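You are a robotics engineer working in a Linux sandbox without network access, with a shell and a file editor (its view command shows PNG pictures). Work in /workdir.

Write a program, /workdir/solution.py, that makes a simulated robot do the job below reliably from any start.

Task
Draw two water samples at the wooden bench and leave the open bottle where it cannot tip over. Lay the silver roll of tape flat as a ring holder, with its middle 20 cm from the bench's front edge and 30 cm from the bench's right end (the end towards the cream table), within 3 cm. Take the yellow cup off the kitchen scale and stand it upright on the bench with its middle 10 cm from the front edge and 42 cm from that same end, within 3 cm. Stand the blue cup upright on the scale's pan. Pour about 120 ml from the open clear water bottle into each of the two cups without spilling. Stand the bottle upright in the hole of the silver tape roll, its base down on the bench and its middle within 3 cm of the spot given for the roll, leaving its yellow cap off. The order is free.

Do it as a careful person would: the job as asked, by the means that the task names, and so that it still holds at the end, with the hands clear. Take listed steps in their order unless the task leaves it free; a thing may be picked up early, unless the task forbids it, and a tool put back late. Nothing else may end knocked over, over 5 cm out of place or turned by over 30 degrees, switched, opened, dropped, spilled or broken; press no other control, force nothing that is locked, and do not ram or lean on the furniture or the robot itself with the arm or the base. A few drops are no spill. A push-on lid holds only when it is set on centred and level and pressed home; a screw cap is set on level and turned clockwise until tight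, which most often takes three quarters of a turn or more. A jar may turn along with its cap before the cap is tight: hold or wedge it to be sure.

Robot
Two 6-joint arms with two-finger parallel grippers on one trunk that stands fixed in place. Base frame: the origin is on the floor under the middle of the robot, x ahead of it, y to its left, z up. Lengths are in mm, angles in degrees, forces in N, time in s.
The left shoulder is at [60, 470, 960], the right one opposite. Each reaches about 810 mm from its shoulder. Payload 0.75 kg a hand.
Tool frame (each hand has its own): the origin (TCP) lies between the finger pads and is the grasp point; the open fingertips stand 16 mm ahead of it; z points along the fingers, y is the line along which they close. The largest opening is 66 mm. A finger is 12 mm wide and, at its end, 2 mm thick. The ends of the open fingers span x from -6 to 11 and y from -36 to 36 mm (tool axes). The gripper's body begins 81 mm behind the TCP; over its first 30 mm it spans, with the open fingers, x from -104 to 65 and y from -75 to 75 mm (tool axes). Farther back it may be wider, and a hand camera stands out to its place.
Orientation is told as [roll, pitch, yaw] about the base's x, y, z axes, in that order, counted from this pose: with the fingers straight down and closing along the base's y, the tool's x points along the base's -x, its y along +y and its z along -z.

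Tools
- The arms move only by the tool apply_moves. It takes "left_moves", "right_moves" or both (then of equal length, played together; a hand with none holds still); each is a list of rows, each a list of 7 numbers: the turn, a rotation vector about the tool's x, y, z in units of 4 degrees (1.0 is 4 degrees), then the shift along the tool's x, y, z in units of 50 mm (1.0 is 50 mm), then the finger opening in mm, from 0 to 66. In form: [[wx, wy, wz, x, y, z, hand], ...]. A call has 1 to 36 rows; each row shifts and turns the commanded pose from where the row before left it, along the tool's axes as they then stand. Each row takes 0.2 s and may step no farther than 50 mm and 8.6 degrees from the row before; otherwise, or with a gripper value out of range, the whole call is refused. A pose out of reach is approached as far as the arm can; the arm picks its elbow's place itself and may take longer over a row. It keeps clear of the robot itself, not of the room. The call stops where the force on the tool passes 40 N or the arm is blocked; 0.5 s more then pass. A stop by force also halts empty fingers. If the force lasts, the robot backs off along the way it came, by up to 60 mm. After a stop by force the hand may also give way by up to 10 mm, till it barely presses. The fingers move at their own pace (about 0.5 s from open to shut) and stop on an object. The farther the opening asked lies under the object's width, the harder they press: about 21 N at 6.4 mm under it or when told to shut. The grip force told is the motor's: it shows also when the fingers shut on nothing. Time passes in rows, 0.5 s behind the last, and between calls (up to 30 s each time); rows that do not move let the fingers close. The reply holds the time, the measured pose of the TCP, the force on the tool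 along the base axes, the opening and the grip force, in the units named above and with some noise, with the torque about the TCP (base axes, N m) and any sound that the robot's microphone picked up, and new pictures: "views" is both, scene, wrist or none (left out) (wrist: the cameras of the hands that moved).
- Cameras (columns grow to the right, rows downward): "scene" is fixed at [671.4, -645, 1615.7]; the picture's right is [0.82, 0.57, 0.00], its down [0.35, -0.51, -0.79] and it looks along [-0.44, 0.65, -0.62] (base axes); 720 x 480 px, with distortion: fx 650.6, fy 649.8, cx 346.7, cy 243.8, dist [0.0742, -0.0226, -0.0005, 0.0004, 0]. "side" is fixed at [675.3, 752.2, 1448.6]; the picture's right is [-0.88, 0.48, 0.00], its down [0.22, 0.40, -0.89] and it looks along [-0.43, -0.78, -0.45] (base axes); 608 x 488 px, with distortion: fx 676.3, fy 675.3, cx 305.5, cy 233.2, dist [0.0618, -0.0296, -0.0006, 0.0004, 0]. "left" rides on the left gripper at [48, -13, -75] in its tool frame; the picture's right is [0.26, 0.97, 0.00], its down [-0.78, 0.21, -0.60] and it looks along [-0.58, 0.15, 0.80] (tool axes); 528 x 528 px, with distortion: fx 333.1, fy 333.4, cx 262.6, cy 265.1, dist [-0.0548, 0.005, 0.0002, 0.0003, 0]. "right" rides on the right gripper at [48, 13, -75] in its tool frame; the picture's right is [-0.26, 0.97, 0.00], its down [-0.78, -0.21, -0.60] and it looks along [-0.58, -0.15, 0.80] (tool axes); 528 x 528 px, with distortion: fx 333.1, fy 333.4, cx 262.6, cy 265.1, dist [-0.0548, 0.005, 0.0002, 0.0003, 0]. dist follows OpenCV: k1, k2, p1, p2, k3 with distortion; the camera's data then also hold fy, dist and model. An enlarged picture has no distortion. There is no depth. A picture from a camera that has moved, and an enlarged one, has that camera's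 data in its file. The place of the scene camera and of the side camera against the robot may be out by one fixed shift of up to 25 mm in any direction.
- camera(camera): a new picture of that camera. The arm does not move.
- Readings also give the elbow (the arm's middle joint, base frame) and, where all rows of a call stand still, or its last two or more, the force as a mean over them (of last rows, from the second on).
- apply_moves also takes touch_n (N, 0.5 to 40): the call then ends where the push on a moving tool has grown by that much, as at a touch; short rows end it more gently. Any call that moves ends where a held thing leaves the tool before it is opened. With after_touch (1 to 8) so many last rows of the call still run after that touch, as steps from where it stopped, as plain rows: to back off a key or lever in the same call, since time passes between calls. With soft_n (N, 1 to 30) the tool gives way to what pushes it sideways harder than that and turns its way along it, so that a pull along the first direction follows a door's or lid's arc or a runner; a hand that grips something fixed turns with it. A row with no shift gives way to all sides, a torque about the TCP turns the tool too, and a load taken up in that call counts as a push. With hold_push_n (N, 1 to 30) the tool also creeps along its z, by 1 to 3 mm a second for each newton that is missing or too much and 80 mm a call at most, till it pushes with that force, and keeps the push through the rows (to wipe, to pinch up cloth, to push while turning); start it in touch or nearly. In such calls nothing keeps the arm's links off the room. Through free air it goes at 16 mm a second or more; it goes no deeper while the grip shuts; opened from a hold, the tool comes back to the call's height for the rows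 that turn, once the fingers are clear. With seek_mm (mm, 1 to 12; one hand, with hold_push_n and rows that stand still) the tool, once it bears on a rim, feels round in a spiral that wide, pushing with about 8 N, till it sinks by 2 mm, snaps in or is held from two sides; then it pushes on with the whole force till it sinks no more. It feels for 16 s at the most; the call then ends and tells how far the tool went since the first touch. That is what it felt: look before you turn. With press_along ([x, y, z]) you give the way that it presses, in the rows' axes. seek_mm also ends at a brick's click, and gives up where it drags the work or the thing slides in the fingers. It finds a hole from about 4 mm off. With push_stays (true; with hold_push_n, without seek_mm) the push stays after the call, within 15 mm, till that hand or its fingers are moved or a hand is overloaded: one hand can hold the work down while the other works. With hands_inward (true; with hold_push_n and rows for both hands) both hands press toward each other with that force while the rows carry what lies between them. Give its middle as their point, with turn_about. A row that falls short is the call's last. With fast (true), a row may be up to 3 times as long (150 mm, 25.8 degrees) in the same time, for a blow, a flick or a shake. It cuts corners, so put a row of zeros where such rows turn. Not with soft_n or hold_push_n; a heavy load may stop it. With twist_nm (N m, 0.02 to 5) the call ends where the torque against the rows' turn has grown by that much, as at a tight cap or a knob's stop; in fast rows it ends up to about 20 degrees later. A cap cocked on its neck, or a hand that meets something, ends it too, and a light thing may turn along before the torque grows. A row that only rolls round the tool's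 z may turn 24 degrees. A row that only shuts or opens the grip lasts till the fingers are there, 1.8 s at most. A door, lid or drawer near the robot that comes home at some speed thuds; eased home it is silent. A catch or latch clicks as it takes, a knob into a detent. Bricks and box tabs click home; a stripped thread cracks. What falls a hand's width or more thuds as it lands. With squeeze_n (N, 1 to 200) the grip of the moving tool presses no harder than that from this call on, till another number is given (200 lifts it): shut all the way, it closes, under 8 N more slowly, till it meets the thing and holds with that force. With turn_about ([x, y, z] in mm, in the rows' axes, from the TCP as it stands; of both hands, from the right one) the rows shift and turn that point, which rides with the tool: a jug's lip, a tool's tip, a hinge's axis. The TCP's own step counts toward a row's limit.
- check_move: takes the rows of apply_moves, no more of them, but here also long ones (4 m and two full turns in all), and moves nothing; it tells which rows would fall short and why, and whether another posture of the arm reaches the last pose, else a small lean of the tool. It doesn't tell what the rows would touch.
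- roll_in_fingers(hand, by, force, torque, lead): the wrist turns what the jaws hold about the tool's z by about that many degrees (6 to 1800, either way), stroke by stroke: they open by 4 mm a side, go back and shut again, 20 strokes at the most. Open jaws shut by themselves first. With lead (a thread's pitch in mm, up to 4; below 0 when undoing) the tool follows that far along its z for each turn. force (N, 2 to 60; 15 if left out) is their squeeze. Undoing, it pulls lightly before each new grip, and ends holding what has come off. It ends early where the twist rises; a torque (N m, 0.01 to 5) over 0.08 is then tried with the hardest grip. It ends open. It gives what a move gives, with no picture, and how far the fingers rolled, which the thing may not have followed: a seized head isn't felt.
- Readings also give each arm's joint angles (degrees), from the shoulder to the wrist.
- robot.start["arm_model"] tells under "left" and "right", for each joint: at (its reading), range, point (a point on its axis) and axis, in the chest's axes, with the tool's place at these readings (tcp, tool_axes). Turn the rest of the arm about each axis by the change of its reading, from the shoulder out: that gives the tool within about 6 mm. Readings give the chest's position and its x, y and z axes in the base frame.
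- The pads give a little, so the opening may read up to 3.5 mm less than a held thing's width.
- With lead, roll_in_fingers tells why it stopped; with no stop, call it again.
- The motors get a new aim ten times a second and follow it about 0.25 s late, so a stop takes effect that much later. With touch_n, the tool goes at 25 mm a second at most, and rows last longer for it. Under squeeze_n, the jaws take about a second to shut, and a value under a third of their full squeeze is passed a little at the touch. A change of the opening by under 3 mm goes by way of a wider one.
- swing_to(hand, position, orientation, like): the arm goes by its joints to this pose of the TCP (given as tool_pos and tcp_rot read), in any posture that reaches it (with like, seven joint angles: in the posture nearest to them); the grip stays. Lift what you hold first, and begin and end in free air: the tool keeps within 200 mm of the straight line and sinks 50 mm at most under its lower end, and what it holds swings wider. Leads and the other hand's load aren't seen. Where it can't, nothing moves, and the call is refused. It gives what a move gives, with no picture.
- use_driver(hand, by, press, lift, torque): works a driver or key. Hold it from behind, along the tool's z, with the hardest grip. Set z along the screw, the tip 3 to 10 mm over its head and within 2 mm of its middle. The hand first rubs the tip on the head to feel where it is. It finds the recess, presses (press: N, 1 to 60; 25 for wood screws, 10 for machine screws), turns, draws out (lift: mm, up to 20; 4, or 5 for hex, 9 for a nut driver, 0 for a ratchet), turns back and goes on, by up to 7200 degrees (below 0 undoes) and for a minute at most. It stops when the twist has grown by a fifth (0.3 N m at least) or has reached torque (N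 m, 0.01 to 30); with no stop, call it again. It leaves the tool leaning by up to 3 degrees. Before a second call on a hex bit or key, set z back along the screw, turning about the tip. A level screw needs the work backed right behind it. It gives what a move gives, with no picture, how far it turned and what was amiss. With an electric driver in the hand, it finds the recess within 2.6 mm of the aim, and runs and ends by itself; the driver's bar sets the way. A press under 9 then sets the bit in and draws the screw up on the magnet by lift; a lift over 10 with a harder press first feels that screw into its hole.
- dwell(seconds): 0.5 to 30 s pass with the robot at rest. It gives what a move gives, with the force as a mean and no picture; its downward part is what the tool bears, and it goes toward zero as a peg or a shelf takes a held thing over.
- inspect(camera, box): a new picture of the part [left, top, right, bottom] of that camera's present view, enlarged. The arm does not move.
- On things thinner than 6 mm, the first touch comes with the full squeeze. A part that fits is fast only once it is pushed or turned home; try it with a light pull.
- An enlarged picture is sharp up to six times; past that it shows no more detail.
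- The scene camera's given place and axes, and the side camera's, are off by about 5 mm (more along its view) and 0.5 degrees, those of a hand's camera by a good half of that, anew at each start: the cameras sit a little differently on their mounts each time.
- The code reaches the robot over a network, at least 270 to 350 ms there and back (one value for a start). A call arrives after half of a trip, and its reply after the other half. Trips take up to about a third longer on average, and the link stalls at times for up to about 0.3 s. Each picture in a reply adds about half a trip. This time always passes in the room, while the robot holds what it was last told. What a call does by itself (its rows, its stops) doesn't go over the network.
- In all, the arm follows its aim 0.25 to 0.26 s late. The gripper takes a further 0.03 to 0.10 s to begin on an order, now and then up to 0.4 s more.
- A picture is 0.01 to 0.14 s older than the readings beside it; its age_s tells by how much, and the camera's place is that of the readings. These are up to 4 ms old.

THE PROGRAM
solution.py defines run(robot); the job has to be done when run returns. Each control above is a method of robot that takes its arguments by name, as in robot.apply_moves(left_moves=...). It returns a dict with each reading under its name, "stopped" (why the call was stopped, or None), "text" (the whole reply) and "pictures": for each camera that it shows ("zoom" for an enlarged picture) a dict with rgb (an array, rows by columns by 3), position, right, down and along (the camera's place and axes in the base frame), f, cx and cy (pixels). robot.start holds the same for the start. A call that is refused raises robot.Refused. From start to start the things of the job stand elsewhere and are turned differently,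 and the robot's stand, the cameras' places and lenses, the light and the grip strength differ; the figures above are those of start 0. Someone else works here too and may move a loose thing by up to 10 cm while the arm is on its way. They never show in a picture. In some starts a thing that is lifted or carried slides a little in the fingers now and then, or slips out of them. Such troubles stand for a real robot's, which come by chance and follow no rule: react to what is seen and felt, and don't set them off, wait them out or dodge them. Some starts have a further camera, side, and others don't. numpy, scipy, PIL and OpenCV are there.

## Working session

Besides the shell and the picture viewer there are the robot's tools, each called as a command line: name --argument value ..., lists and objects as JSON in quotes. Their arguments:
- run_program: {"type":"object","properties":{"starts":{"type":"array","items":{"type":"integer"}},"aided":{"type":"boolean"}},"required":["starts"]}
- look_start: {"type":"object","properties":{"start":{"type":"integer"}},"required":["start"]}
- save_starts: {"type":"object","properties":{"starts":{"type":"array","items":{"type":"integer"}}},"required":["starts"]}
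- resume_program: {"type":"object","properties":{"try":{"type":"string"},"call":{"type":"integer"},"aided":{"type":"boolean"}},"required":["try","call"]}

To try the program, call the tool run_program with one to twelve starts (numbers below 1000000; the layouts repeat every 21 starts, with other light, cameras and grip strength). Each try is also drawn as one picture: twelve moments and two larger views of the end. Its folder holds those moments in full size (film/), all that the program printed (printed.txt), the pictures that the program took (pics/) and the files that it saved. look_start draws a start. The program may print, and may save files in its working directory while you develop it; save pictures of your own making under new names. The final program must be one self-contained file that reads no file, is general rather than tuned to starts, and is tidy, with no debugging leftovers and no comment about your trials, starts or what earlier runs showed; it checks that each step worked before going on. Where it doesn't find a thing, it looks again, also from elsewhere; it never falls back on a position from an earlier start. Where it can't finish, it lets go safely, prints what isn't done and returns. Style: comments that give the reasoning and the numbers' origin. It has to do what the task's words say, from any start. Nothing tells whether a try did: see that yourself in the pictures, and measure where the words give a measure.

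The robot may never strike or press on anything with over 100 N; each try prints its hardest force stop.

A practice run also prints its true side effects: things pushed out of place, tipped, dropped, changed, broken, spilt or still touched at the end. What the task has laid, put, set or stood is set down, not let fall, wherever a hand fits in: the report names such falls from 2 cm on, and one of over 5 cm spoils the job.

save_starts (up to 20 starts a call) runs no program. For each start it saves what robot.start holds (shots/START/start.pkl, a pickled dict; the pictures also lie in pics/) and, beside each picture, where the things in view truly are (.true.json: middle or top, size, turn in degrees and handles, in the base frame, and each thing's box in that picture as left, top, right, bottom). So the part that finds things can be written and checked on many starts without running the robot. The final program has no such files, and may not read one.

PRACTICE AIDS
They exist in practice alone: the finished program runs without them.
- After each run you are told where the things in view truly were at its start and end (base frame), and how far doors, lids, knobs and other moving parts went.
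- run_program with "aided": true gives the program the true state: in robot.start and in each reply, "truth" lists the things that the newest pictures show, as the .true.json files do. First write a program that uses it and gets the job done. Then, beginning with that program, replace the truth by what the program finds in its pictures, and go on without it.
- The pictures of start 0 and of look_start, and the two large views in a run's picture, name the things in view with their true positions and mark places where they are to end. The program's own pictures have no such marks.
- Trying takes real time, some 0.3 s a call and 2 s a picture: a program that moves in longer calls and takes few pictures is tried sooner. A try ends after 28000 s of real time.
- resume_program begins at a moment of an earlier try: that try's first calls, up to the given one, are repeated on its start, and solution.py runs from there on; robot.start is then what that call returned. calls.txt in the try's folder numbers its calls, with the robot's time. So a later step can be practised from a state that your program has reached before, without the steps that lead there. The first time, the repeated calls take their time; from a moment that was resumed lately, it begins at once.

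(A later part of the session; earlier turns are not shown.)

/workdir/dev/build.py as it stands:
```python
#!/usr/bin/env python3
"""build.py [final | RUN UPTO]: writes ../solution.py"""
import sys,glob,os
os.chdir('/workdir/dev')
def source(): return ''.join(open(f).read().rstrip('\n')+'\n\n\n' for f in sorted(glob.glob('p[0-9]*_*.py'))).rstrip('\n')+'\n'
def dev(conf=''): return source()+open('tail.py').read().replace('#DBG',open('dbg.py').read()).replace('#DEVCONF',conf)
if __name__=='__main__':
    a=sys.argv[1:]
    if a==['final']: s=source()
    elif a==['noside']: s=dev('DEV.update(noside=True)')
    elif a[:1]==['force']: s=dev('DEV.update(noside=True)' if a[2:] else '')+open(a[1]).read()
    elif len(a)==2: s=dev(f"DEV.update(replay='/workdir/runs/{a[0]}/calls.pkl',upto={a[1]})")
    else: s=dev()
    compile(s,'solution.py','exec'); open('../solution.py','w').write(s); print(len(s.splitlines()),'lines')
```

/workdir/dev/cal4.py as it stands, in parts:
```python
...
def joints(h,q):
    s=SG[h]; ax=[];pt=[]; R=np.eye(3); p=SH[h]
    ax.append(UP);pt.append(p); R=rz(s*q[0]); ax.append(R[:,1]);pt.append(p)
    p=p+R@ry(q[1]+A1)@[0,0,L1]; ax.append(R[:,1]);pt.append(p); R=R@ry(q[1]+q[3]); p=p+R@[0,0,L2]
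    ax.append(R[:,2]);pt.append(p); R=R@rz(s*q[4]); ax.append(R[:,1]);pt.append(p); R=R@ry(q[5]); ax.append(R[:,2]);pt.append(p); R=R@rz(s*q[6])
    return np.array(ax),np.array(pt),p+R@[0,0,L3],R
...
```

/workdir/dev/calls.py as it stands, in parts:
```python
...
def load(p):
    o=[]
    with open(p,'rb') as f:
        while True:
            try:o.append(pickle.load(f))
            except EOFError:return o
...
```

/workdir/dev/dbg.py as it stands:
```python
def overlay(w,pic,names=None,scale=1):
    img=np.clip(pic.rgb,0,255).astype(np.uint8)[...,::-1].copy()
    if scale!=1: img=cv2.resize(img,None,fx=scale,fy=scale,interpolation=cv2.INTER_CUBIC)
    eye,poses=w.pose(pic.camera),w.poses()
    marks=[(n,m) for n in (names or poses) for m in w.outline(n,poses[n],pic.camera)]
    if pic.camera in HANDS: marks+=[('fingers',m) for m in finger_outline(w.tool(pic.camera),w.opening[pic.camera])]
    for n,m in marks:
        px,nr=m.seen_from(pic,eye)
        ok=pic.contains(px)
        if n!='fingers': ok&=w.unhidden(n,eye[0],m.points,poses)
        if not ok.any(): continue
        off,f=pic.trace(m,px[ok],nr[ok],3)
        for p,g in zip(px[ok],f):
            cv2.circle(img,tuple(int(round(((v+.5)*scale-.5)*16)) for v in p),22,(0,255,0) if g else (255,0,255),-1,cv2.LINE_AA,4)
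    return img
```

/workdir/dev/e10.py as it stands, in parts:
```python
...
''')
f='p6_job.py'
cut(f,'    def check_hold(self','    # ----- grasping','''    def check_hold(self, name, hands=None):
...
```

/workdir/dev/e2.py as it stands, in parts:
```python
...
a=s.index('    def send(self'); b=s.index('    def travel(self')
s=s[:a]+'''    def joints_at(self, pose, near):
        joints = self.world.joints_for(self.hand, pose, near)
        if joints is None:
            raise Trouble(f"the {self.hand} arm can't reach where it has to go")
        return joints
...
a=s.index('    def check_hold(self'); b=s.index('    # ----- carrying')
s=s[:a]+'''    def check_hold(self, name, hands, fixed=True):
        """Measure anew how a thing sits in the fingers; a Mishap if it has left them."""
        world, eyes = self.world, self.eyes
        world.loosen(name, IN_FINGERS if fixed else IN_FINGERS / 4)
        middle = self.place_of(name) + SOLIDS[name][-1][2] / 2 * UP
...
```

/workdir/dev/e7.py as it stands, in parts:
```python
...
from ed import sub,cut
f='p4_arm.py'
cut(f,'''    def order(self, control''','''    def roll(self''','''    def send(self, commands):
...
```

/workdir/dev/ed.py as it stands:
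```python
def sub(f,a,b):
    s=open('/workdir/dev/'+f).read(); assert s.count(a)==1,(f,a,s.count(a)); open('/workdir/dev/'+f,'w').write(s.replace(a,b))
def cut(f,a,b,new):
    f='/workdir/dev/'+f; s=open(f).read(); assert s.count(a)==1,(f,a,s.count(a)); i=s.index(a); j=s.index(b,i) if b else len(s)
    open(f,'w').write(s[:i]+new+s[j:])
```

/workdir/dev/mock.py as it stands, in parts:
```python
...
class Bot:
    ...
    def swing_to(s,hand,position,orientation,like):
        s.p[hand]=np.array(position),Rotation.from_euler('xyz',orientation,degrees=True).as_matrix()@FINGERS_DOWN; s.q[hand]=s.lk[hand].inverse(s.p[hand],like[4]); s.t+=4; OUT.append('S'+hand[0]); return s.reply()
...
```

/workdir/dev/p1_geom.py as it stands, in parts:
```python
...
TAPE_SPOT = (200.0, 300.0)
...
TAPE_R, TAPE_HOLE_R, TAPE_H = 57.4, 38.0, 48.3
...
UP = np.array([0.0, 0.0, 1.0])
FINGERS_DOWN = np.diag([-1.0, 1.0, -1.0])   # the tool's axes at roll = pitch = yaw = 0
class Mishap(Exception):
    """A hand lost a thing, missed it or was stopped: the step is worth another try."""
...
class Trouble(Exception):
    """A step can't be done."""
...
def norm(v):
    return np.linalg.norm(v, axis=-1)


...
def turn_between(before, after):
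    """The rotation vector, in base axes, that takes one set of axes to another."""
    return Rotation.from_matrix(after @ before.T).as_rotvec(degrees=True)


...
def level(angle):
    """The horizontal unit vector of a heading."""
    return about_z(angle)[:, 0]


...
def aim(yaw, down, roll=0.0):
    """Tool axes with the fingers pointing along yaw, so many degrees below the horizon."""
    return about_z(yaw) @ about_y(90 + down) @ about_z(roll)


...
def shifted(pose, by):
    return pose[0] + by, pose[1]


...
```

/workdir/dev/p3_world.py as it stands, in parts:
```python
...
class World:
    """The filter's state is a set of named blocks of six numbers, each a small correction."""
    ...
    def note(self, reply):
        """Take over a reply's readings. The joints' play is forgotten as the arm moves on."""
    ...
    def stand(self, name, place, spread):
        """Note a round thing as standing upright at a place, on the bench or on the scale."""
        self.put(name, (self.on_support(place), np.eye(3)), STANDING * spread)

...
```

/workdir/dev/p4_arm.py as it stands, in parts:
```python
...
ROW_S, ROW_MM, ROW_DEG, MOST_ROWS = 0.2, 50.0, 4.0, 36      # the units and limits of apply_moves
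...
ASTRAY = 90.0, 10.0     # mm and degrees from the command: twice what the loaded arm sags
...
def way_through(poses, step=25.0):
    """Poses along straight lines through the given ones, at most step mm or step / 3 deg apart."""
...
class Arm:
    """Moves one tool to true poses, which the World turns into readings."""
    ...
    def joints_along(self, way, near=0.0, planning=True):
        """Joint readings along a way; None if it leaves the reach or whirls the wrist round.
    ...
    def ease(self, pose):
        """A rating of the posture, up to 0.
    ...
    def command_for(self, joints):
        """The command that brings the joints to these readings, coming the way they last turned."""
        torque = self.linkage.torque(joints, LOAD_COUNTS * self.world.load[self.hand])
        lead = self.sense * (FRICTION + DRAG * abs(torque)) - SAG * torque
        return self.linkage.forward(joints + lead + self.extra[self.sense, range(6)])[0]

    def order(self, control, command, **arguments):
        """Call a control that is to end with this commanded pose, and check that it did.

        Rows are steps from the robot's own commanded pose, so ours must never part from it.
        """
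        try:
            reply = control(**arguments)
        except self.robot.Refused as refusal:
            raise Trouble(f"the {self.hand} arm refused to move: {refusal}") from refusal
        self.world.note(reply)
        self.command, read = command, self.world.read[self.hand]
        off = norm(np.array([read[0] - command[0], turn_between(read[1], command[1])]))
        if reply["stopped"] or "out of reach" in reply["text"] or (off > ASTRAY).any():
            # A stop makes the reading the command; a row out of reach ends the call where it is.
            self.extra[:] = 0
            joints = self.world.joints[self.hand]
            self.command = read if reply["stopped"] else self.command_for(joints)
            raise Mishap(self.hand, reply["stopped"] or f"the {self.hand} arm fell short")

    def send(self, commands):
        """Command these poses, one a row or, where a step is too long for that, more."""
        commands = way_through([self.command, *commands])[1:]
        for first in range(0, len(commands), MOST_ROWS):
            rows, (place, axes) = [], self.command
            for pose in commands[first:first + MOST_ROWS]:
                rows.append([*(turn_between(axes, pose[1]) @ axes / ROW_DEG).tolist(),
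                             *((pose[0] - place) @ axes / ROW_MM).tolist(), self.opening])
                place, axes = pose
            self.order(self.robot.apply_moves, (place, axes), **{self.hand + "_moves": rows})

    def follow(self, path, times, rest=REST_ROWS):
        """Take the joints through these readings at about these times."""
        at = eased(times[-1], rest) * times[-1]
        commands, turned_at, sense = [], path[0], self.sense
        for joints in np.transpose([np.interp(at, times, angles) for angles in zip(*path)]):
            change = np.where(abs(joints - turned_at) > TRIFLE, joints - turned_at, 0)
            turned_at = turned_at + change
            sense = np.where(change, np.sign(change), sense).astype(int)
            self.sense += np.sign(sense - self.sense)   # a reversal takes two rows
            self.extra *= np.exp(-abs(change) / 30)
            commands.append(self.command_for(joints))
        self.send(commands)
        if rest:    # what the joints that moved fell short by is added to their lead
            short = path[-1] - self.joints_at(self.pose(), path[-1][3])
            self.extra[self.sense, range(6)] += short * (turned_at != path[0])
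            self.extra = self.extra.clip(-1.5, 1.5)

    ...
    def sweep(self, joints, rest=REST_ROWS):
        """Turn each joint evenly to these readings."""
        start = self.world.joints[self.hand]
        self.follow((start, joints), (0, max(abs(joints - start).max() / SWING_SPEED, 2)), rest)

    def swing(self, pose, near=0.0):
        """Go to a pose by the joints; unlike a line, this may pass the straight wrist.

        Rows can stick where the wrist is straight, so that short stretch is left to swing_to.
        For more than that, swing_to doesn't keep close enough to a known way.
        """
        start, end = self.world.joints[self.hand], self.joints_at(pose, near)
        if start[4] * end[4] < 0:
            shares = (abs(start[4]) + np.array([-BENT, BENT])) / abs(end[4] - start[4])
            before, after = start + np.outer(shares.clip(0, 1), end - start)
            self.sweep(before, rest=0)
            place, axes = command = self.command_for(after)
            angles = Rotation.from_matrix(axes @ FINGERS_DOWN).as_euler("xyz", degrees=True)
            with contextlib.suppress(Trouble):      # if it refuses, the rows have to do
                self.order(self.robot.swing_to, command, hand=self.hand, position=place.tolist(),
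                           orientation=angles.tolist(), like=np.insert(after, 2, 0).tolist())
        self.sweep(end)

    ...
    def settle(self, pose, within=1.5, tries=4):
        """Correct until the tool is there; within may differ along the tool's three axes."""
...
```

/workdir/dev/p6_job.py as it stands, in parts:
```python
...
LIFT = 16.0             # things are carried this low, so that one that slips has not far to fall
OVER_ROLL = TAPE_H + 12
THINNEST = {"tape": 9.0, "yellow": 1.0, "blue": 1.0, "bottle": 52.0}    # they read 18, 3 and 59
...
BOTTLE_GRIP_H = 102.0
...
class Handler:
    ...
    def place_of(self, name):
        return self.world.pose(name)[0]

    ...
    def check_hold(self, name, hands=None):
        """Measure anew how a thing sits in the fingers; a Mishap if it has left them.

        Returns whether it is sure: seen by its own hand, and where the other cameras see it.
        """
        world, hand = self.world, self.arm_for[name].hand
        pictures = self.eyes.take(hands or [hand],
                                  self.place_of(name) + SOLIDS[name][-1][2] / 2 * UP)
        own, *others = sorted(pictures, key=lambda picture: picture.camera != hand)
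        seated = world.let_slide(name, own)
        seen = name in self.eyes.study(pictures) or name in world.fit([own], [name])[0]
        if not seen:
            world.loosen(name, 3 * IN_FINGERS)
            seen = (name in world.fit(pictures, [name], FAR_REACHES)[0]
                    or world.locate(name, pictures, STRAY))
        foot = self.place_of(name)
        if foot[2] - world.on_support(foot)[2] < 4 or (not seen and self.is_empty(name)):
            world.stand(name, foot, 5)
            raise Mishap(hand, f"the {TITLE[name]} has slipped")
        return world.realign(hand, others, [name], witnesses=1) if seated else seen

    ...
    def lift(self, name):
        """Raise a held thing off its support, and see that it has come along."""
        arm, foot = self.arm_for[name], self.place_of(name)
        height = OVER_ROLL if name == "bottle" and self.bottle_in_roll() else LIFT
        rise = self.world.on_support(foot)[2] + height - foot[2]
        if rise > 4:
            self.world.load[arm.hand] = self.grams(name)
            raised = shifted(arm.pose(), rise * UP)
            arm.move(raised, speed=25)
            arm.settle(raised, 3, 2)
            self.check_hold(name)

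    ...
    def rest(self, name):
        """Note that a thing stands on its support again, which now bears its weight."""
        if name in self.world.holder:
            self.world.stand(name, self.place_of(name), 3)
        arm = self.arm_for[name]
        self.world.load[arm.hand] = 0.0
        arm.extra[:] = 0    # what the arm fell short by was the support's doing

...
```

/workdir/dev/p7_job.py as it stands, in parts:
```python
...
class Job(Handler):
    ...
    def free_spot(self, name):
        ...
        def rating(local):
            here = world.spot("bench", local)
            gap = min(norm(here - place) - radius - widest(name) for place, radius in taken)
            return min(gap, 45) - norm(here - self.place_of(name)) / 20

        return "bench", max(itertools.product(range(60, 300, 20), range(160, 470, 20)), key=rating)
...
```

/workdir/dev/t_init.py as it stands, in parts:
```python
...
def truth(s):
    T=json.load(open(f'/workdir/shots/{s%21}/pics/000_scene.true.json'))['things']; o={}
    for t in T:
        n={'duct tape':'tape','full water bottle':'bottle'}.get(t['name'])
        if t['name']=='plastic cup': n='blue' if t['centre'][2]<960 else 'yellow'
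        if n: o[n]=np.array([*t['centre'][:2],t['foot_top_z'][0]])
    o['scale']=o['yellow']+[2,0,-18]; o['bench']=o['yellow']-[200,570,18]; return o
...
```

```bash
cd /workdir/dev; export OMP_NUM_THREADS=1 OPENBLAS_NUM_THREADS=1; mkdir -p old026; cp p[0-9]_*.py old026/
cat > /tmp/e.py <<'EOF'
import sys; sys.path.insert(0,'/workdir/dev')
from ed import sub, cut
cut('p4_arm.py','    def order(self, control, command','    def follow(', '''    def order(self, control, command, **arguments):
        """Call a control that is to end with this commanded pose, and check that it did."""
        try:
            reply = control(**arguments)
        except self.robot.Refused as refusal:
            raise Trouble(f"the {self.hand} arm refused to move: {refusal}") from refusal
        self.world.note(reply)
        self.command, read = command, self.world.read[self.hand]
        off = norm(np.array([read[0] - command[0], turn_between(read[1], command[1])]))
        if reply["stopped"] or "out of reach" in reply["text"] or (off > ASTRAY).any():
            self.command = read
            raise Mishap(self.hand, reply["stopped"] or f"the {self.hand} arm fell short")

    def jump(self, joints):
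        """Go a short way by swing_to. If it refuses, nothing has changed and rows have to do."""
        place, axes = command = self.command_for(joints)
        angles = Rotation.from_matrix(axes @ FINGERS_DOWN).as_euler("xyz", degrees=True)
        with contextlib.suppress(Trouble):
            self.order(self.robot.swing_to, command, hand=self.hand, position=place.tolist(),
                       orientation=angles.tolist(), like=np.insert(joints, 2, 0).tolist())

    def send(self, commands):
        """Command these poses, one a row or, where a step is too long for that, more.

        Rows are steps from the robot's own commanded pose, which is unknown after a call that
        has ended early. swing_to takes a pose outright, so a jump on the spot makes it known.
        """
        commands = way_through([self.command, *commands])[1:]
        for first in range(0, len(commands), MOST_ROWS):
            rows, (place, axes) = [], self.command
            for pose in commands[first:first + MOST_ROWS]:
                rows.append([*(turn_between(axes, pose[1]) @ axes / ROW_DEG).tolist(),
                             *((pose[0] - place) @ axes / ROW_MM).tolist(), self.opening])
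                place, axes = pose
            try:
                self.order(self.robot.apply_moves, (place, axes), **{self.hand + "_moves": rows})
            except Mishap:
                self.sense[:] = self.extra[:] = 0
                self.jump(self.world.joints[self.hand])
                raise

''')
cut('p4_arm.py','            place, axes = command = self.command_for(after)','        self.sweep(end)','            self.jump(after)\n')
sub('p6_job.py','''            arm.settle(raised, 3, 2)
''','''            if arm.pose()[0][2] < raised[0][2]:     # too high, it may have left the load behind
                arm.settle(raised, 3, 2)
''')
sub('p6_job.py','OVER_ROLL = TAPE_H + 12','OVER_ROLL = TAPE_H + 16')
sub('p6_job.py','''            world.stand(name, foot, 5)
''','''            world.stand(name, foot, 5)
            self.rest(name)
''')
EOF
python3 /tmp/e.py; cat ed.py; sed -n '/def swing/,/def roll/p' p4_arm.py; cat mk.sh; sed -n 1,200p mock.py
```

```text
def sub(f,a,b):
    s=open('/workdir/dev/'+f).read(); assert s.count(a)==1,(f,a,s.count(a)); open('/workdir/dev/'+f,'w').write(s.replace(a,b))
def cut(f,a,b,new):
    f='/workdir/dev/'+f; s=open(f).read(); assert s.count(a)==1,(f,a,s.count(a)); i=s.index(a); j=s.index(b,i) if b else len(s)
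    open(f,'w').write(s[:i]+new+s[j:])
    def swing(self, pose, near=0.0):
        """Go to a pose by the joints; unlike a line, this may pass the straight wrist.

        Rows can stick where the wrist is straight, so that short stretch is left to swing_to.
        For more than that, swing_to doesn't keep close enough to a known way.
        """
        start, end = self.world.joints[self.hand], self.joints_at(pose, near)
        if start[4] * end[4] < 0:
            shares = (abs(start[4]) + np.array([-BENT, BENT])) / abs(end[4] - start[4])
            before, after = start + np.outer(shares.clip(0, 1), end - start)
            self.sweep(before, rest=0)
            self.jump(after)
        self.sweep(end)

    def roll(self, by, speed):
#!/bin/bash
# mk.sh A B SEED : mock on two cores, short output
m=$(( ($1+$2)/2 )); python3 mock.py $1 $m $3 > /tmp/m0.txt & python3 mock.py $m $2 $3 > /tmp/m1.txt; wait
cat /tmp/m0.txt /tmp/m1.txt | sed -E 's/ y-?[0-9]+e[0-9]+w-?[0-9]+//g; s/ W[1-9][0-9]*//g; s/ cpu[0-9]+//' | cut -c1-300
#!/usr/bin/env python3
import warnings; warnings.simplefilter("ignore")
"""mock.py FIRST LAST [SEED]: the job's planning on a perfect kinematic robot; SEED moves a thing by up to 100 mm first"""
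import sys,pickle,json,time,build,traceback
exec(build.source()); exec('def truth'+open('t_init.py').read().split('def truth')[1].split("if __name__")[0])
np.set_printoptions(precision=0,suppress=True,linewidth=200)
import os; STOP=float(os.environ.get("STOP",0)); SAG[:]=0;FRICTION[:]=0;DRAG[:]=0
class Bot:
    class Refused(Exception): pass
    def __init__(s,st):
        s.start=st; s.lk={h:Linkage(st,h) for h in HANDS}; s.p={h:read_pose(st,h) for h in HANDS}; s.q={h:np.array(st[h+'_joint angles'])[Linkage.JOINTS] for h in HANDS}; s.o={h:66 for h in HANDS}; s.t=0; s.n=0; s.worst={}
    def reply(s):
        r={'stopped':None,'text':'','time_s':s.t}; s.n+=1
        for h in HANDS:
            r[h+'_joint angles']=np.insert(s.q[h],2,0); r[h+'_tool_pos']=s.p[h][0]; r[h+'_opening']=s.o[h]
            r[h+'_tcp_rot']=Rotation.from_matrix(s.p[h][1]@FINGERS_DOWN).as_euler('xyz',degrees=True)
        return r
    def apply_moves(s,**k):
        (h,rows),=[(n[:-6],v) for n,v in k.items() if n.endswith('_moves')]; assert 1<=len(rows)<=36; way=[]
        stop=RNG.random()<STOP
        if stop: rows=rows[:RNG.integers(1,len(rows)+1)]; OUT.append('!'+h[0]+'.'+'.'.join(f.name[:7] for f in traceback.extract_stack() if f.name not in('g','<module>','work','<lambda>','apply_moves','order','send','follow','bring','put','pour','holster','grasp','move'))[:30])
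        for row in rows:
            assert norm(np.array(row[:3]))*4<=8.6 and norm(np.array(row[3:6]))<=1
            p,R=s.p[h]; s.p[h]=p+R@np.array(row[3:6])*50,R@turn(np.array(row[:3])*4); s.q[h]=s.lk[h].inverse(s.p[h],s.q[h][3]); s.t+=.2; way.append(s.p[h])
            s.o[h]=max(row[6],{'bottle':59.5,'tape':19}.get(J.engaged.get(h),3))
        eng=J.engaged.get(h); c=J.arms[h].clearance(way[::2]+way[-1:],touching=[eng]+(['tape'] if eng=='bottle' and norm((J.place_of('bottle')-J.place_of('tape'))[:2])<5 else []),opening=s.o[h])
        if eng in J.world.holder and min(w[0][2] for w in way)-J.arms[h].pose()[0][2]+J.place_of(eng)[2]-J.world.on_support(J.place_of(eng))[2]<12: c=99
        if c<5: s.worst[STEP]=min(s.worst.get(STEP,99),round(c))
        return dict(s.reply(),stopped='force' if stop else None)
    def swing_to(s,hand,position,orientation,like):
        s.p[hand]=np.array(position),Rotation.from_euler('xyz',orientation,degrees=True).as_matrix()@FINGERS_DOWN; s.q[hand]=s.lk[hand].inverse(s.p[hand],like[4]); s.t+=4; OUT.append('S'+hand[0]); return s.reply()
    def dwell(s,seconds): s.t+=seconds; return s.reply()
import types
Eyes.take=lambda s,c,*a,**k:[types.SimpleNamespace(camera=x) for x in c]
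Eyes.study=lambda s,*a,**k:list(s.world.poses())
World.fit=lambda s,*a,**k:(list(s.poses()),[])
World.let_slide=lambda *a:True
World.picture=lambda s,c,d:None
def seek(j,*a):
    for n in WANTED:
        if not j.world.knows(n): j.world.put(n,(T[n].astype(float),np.eye(3)),np.zeros(6))
Job.seek=seek; Eyes.learn_mount=lambda *a:None
World.realign=lambda *a,**k:True
def weigh(j):
    j.most=max(getattr(j,'most',77.5),lean(j.world.pose('bottle')[1])); return int(45+20*(j.most-77.5))
Job.weigh=weigh
def tag(cls,name,after=None):
    f=getattr(cls,name)
    def g(s,*a,**k):
        global STEP
        if not after: STEP=name+(':'+a[0] if a else ''); OUT.append('|'+(a[0] if name=='put' else name))
        r=f(s,*a,**k)
        if after: after(s,r,*a)
        return r
    setattr(cls,name,g)
for n in('put','pour','holster','withdraw'): tag(Job,n)
tag(Job,'choose_pinch',lambda j,r,n,g:OUT.append(f'{j.arm_for[n].hand[0]}{r[0]},{r[1]},{r[2]:.0f}'))
tag(Job,'carry',lambda j,r,n,*a:OUT.append('y{:.0f}e{:.0f}w{:.0f}'.format(heading(j.arm_for[n].pose()[1][:,1])-90,*j.world.joints[j.arm_for[n].hand][[2,4]])))
tag(Job,'plan_pinch',lambda j,r,*a:OUT.append(f'({r[0]:.0f})'))
tag(Arm,'swing',lambda a,r,*p:OUT.append('S'+a.hand[0]))
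tag(Job,'watch',lambda j,r,*a:OUT.append(f'W{len(j.lookouts)}'))
if os.environ.get('VERB'):
    for n in('move','sweep'): tag(Arm,n,lambda a,r,*p:a.hand[0] in os.environ['VERB'] and OUT.append(f"\n{a.hand[0]} {a.pose()[0]} y{heading(a.pose()[1][:,1])-90:.0f} d{-math.degrees(math.asin(a.pose()[1][2,2])):.0f} {a.world.joints[a.hand]} {traceback.extract_stack()[-3].name} {a.robot.worst}"))
_print=print; print=lambda *a:OUT.append(a[0]) if 'holds' not in a[0] and 'Done' not in a[0] and 'force' not in a[0] else None
for s in range(int(sys.argv[1]),int(sys.argv[2])):
    st=pickle.load(open(f'/workdir/shots/{s%21}/start.pkl','rb')); T=truth(s); OUT=[]; STEP=''; t0=time.time(); moved=''
    if os.environ.get('CORNER'):
        d=np.r_[np.array(os.environ['CORNER'].split(','),float)-T['bench'][:2],0]; T={n:p+d for n,p in T.items()}
    if len(sys.argv)>3:
        rng=np.random.default_rng(int(sys.argv[3])*1000+s)
        while True:
            n=rng.choice(['tape','bottle','blue']); p=T[n]+rng.uniform(50,100)*level(rng.uniform(0,360))
            if all(norm((p-T[o])[:2])>widest(n)+widest(o)+8 for o in LOOSE if o!=n) and p[0]>T['bench'][0]+widest(n) and (abs(p-T['scale'])[:2]>np.add(SCALE_HALF,widest(n))).any(): break
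        T[n]=p; moved=f'{n}{(p-T["bench"])[:2]}'
    RNG=np.random.default_rng(s); bot=Bot(st); J=Job(bot)
    try: J.work()
    except Trouble as e: OUT.append('TROUBLE '+str(e)+' '+'>'.join(f.name for f in traceback.extract_tb(e.__traceback__) if f.name!='g')+str(J.world.joints))
    except Exception: OUT.append(traceback.format_exc()[-500:])
    _print(s,T['bench'][:2],moved,' '.join(OUT),bot.worst,f'{bot.t:.0f}s {bot.n}c cpu{time.time()-t0:.0f}',flush=True)
```

```bash
cd /workdir/dev; export OMP_NUM_THREADS=1 OPENBLAS_NUM_THREADS=1
cat > /tmp/t.py <<'EOF'
import sys; sys.path.insert(0,'/workdir/dev')
import build,pickle
exec(build.source())
st=pickle.load(open('/workdir/shots/0/start.pkl','rb'))
w=World(st); a=Arm(None,w,'right'); print(a.linkage.shoulder,a.linkage.hand,a.linkage.upper,a.linkage.fore,a.linkage.limits)
for d in range(300,800,20):
    p=a.linkage.shoulder*[1,1,0]+d*level(35)+[0,0,900]
    out=[]
    for down in (4,12,20):
        g=p+BOTTLE_GRIP_H*UP,aim(35,down)
        way=[shifted(g,up*UP-back*level(35)) for back,up in ((110,25),(0,0))]
        out.append((a.joints_along(way) is not None,a.joints_along(way[1:]) is not None,round(a.ease(g))))
    print(d,out)
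exec('def truth'+open('/workdir/dev/t_init.py').read().split('def truth')[1].split("if __name__")[0])
for s in range(21):
    T=truth(s); print(s,T['bench'][:2].round(),[round(norm((T['bench'][:2]+o)-a.linkage.shoulder[:2])) for o in (TAPE_SPOT,)], round(norm(T['bottle'][:2]-a.linkage.shoulder[:2])),{n:(T[n]-T['bench'])[:2].round().tolist() for n in ('bottle','tape','blue','scale')})
EOF
python3 /tmp/t.py
```

```text
[  60.  -470.1  960.1] 199.70425633921778 305.894916597187 300.0054332841323 [[-175.  175.]
 [-104.   70.]
 [   2.  178.]
 [-175.  175.]
 [-105.  126.]
 [-175.  175.]]
300 [(False, True, 0), (False, True, 0), (True, True, -4)]
320 [(False, True, 0), (False, True, 0), (True, True, -2)]
340 [(False, True, 0), (True, True, 0), (True, True, -1)]
360 [(False, True, 0), (True, True, 0), (True, True, 0)]
380 [(False, True, 0), (True, True, 0), (True, True, 0)]
400 [(True, True, 0), (True, True, 0), (True, True, 0)]
420 [(True, True, 0), (True, True, 0), (True, True, 0)]
440 [(True, True, 0), (True, True, 0), (True, True, 0)]
460 [(True, True, 0), (True, True, 0), (True, True, 0)]
480 [(True, True, 0), (True, True, 0), (True, True, 0)]
500 [(True, True, 0), (True, True, 0), (True, True, -1)]
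520 [(True, True, 0), (True, True, 0), (True, True, -1)]
540 [(True, True, 0), (True, True, 0), (True, True, -2)]
560 [(True, True, 0), (True, True, 0), (True, True, -3)]
580 [(True, True, 0), (True, True, 0), (True, True, -4)]
600 [(True, True, 0), (True, True, 0), (True, True, -5)]
620 [(True, True, 0), (True, True, 0), (True, True, -6)]
640 [(True, True, 0), (True, True, 0), (True, True, -7)]
660 [(True, True, 0), (True, True, -1), (True, True, -8)]
680 [(True, True, 0), (True, True, -3), (True, True, -9)]
700 [(True, True, 0), (True, True, -4), (True, True, -9)]
720 [(True, True, 0), (True, True, -7), (True, True, -10)]
740 [(True, True, -5), (True, True, -12), (True, True, -11)]
760 [(True, True, -10), (True, True, -17), (True, True, -12)]
780 [(True, True, -17), (False, False, -18), (False, False, -16)]Traceback (most recent call last):
  File "/tmp/t.py", line 16, in <module>
    T=truth(s); print(s,T['bench'][:2].round(),[round(norm((T['bench'][:2]+o)-a.linkage.shoulder[:2])) for o in (TAPE_SPOT,)], round(norm(T['bottle'][:2]-a.linkage.shoulder[:2])),{n:(T[n]-T['bench'])[:2].round().tolist() for n in ('bottle','tape','blue','scale')})
  File "<string>", line 2, in truth
NameError: name 'json' is not defined. Did you forget to import 'json'?
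```

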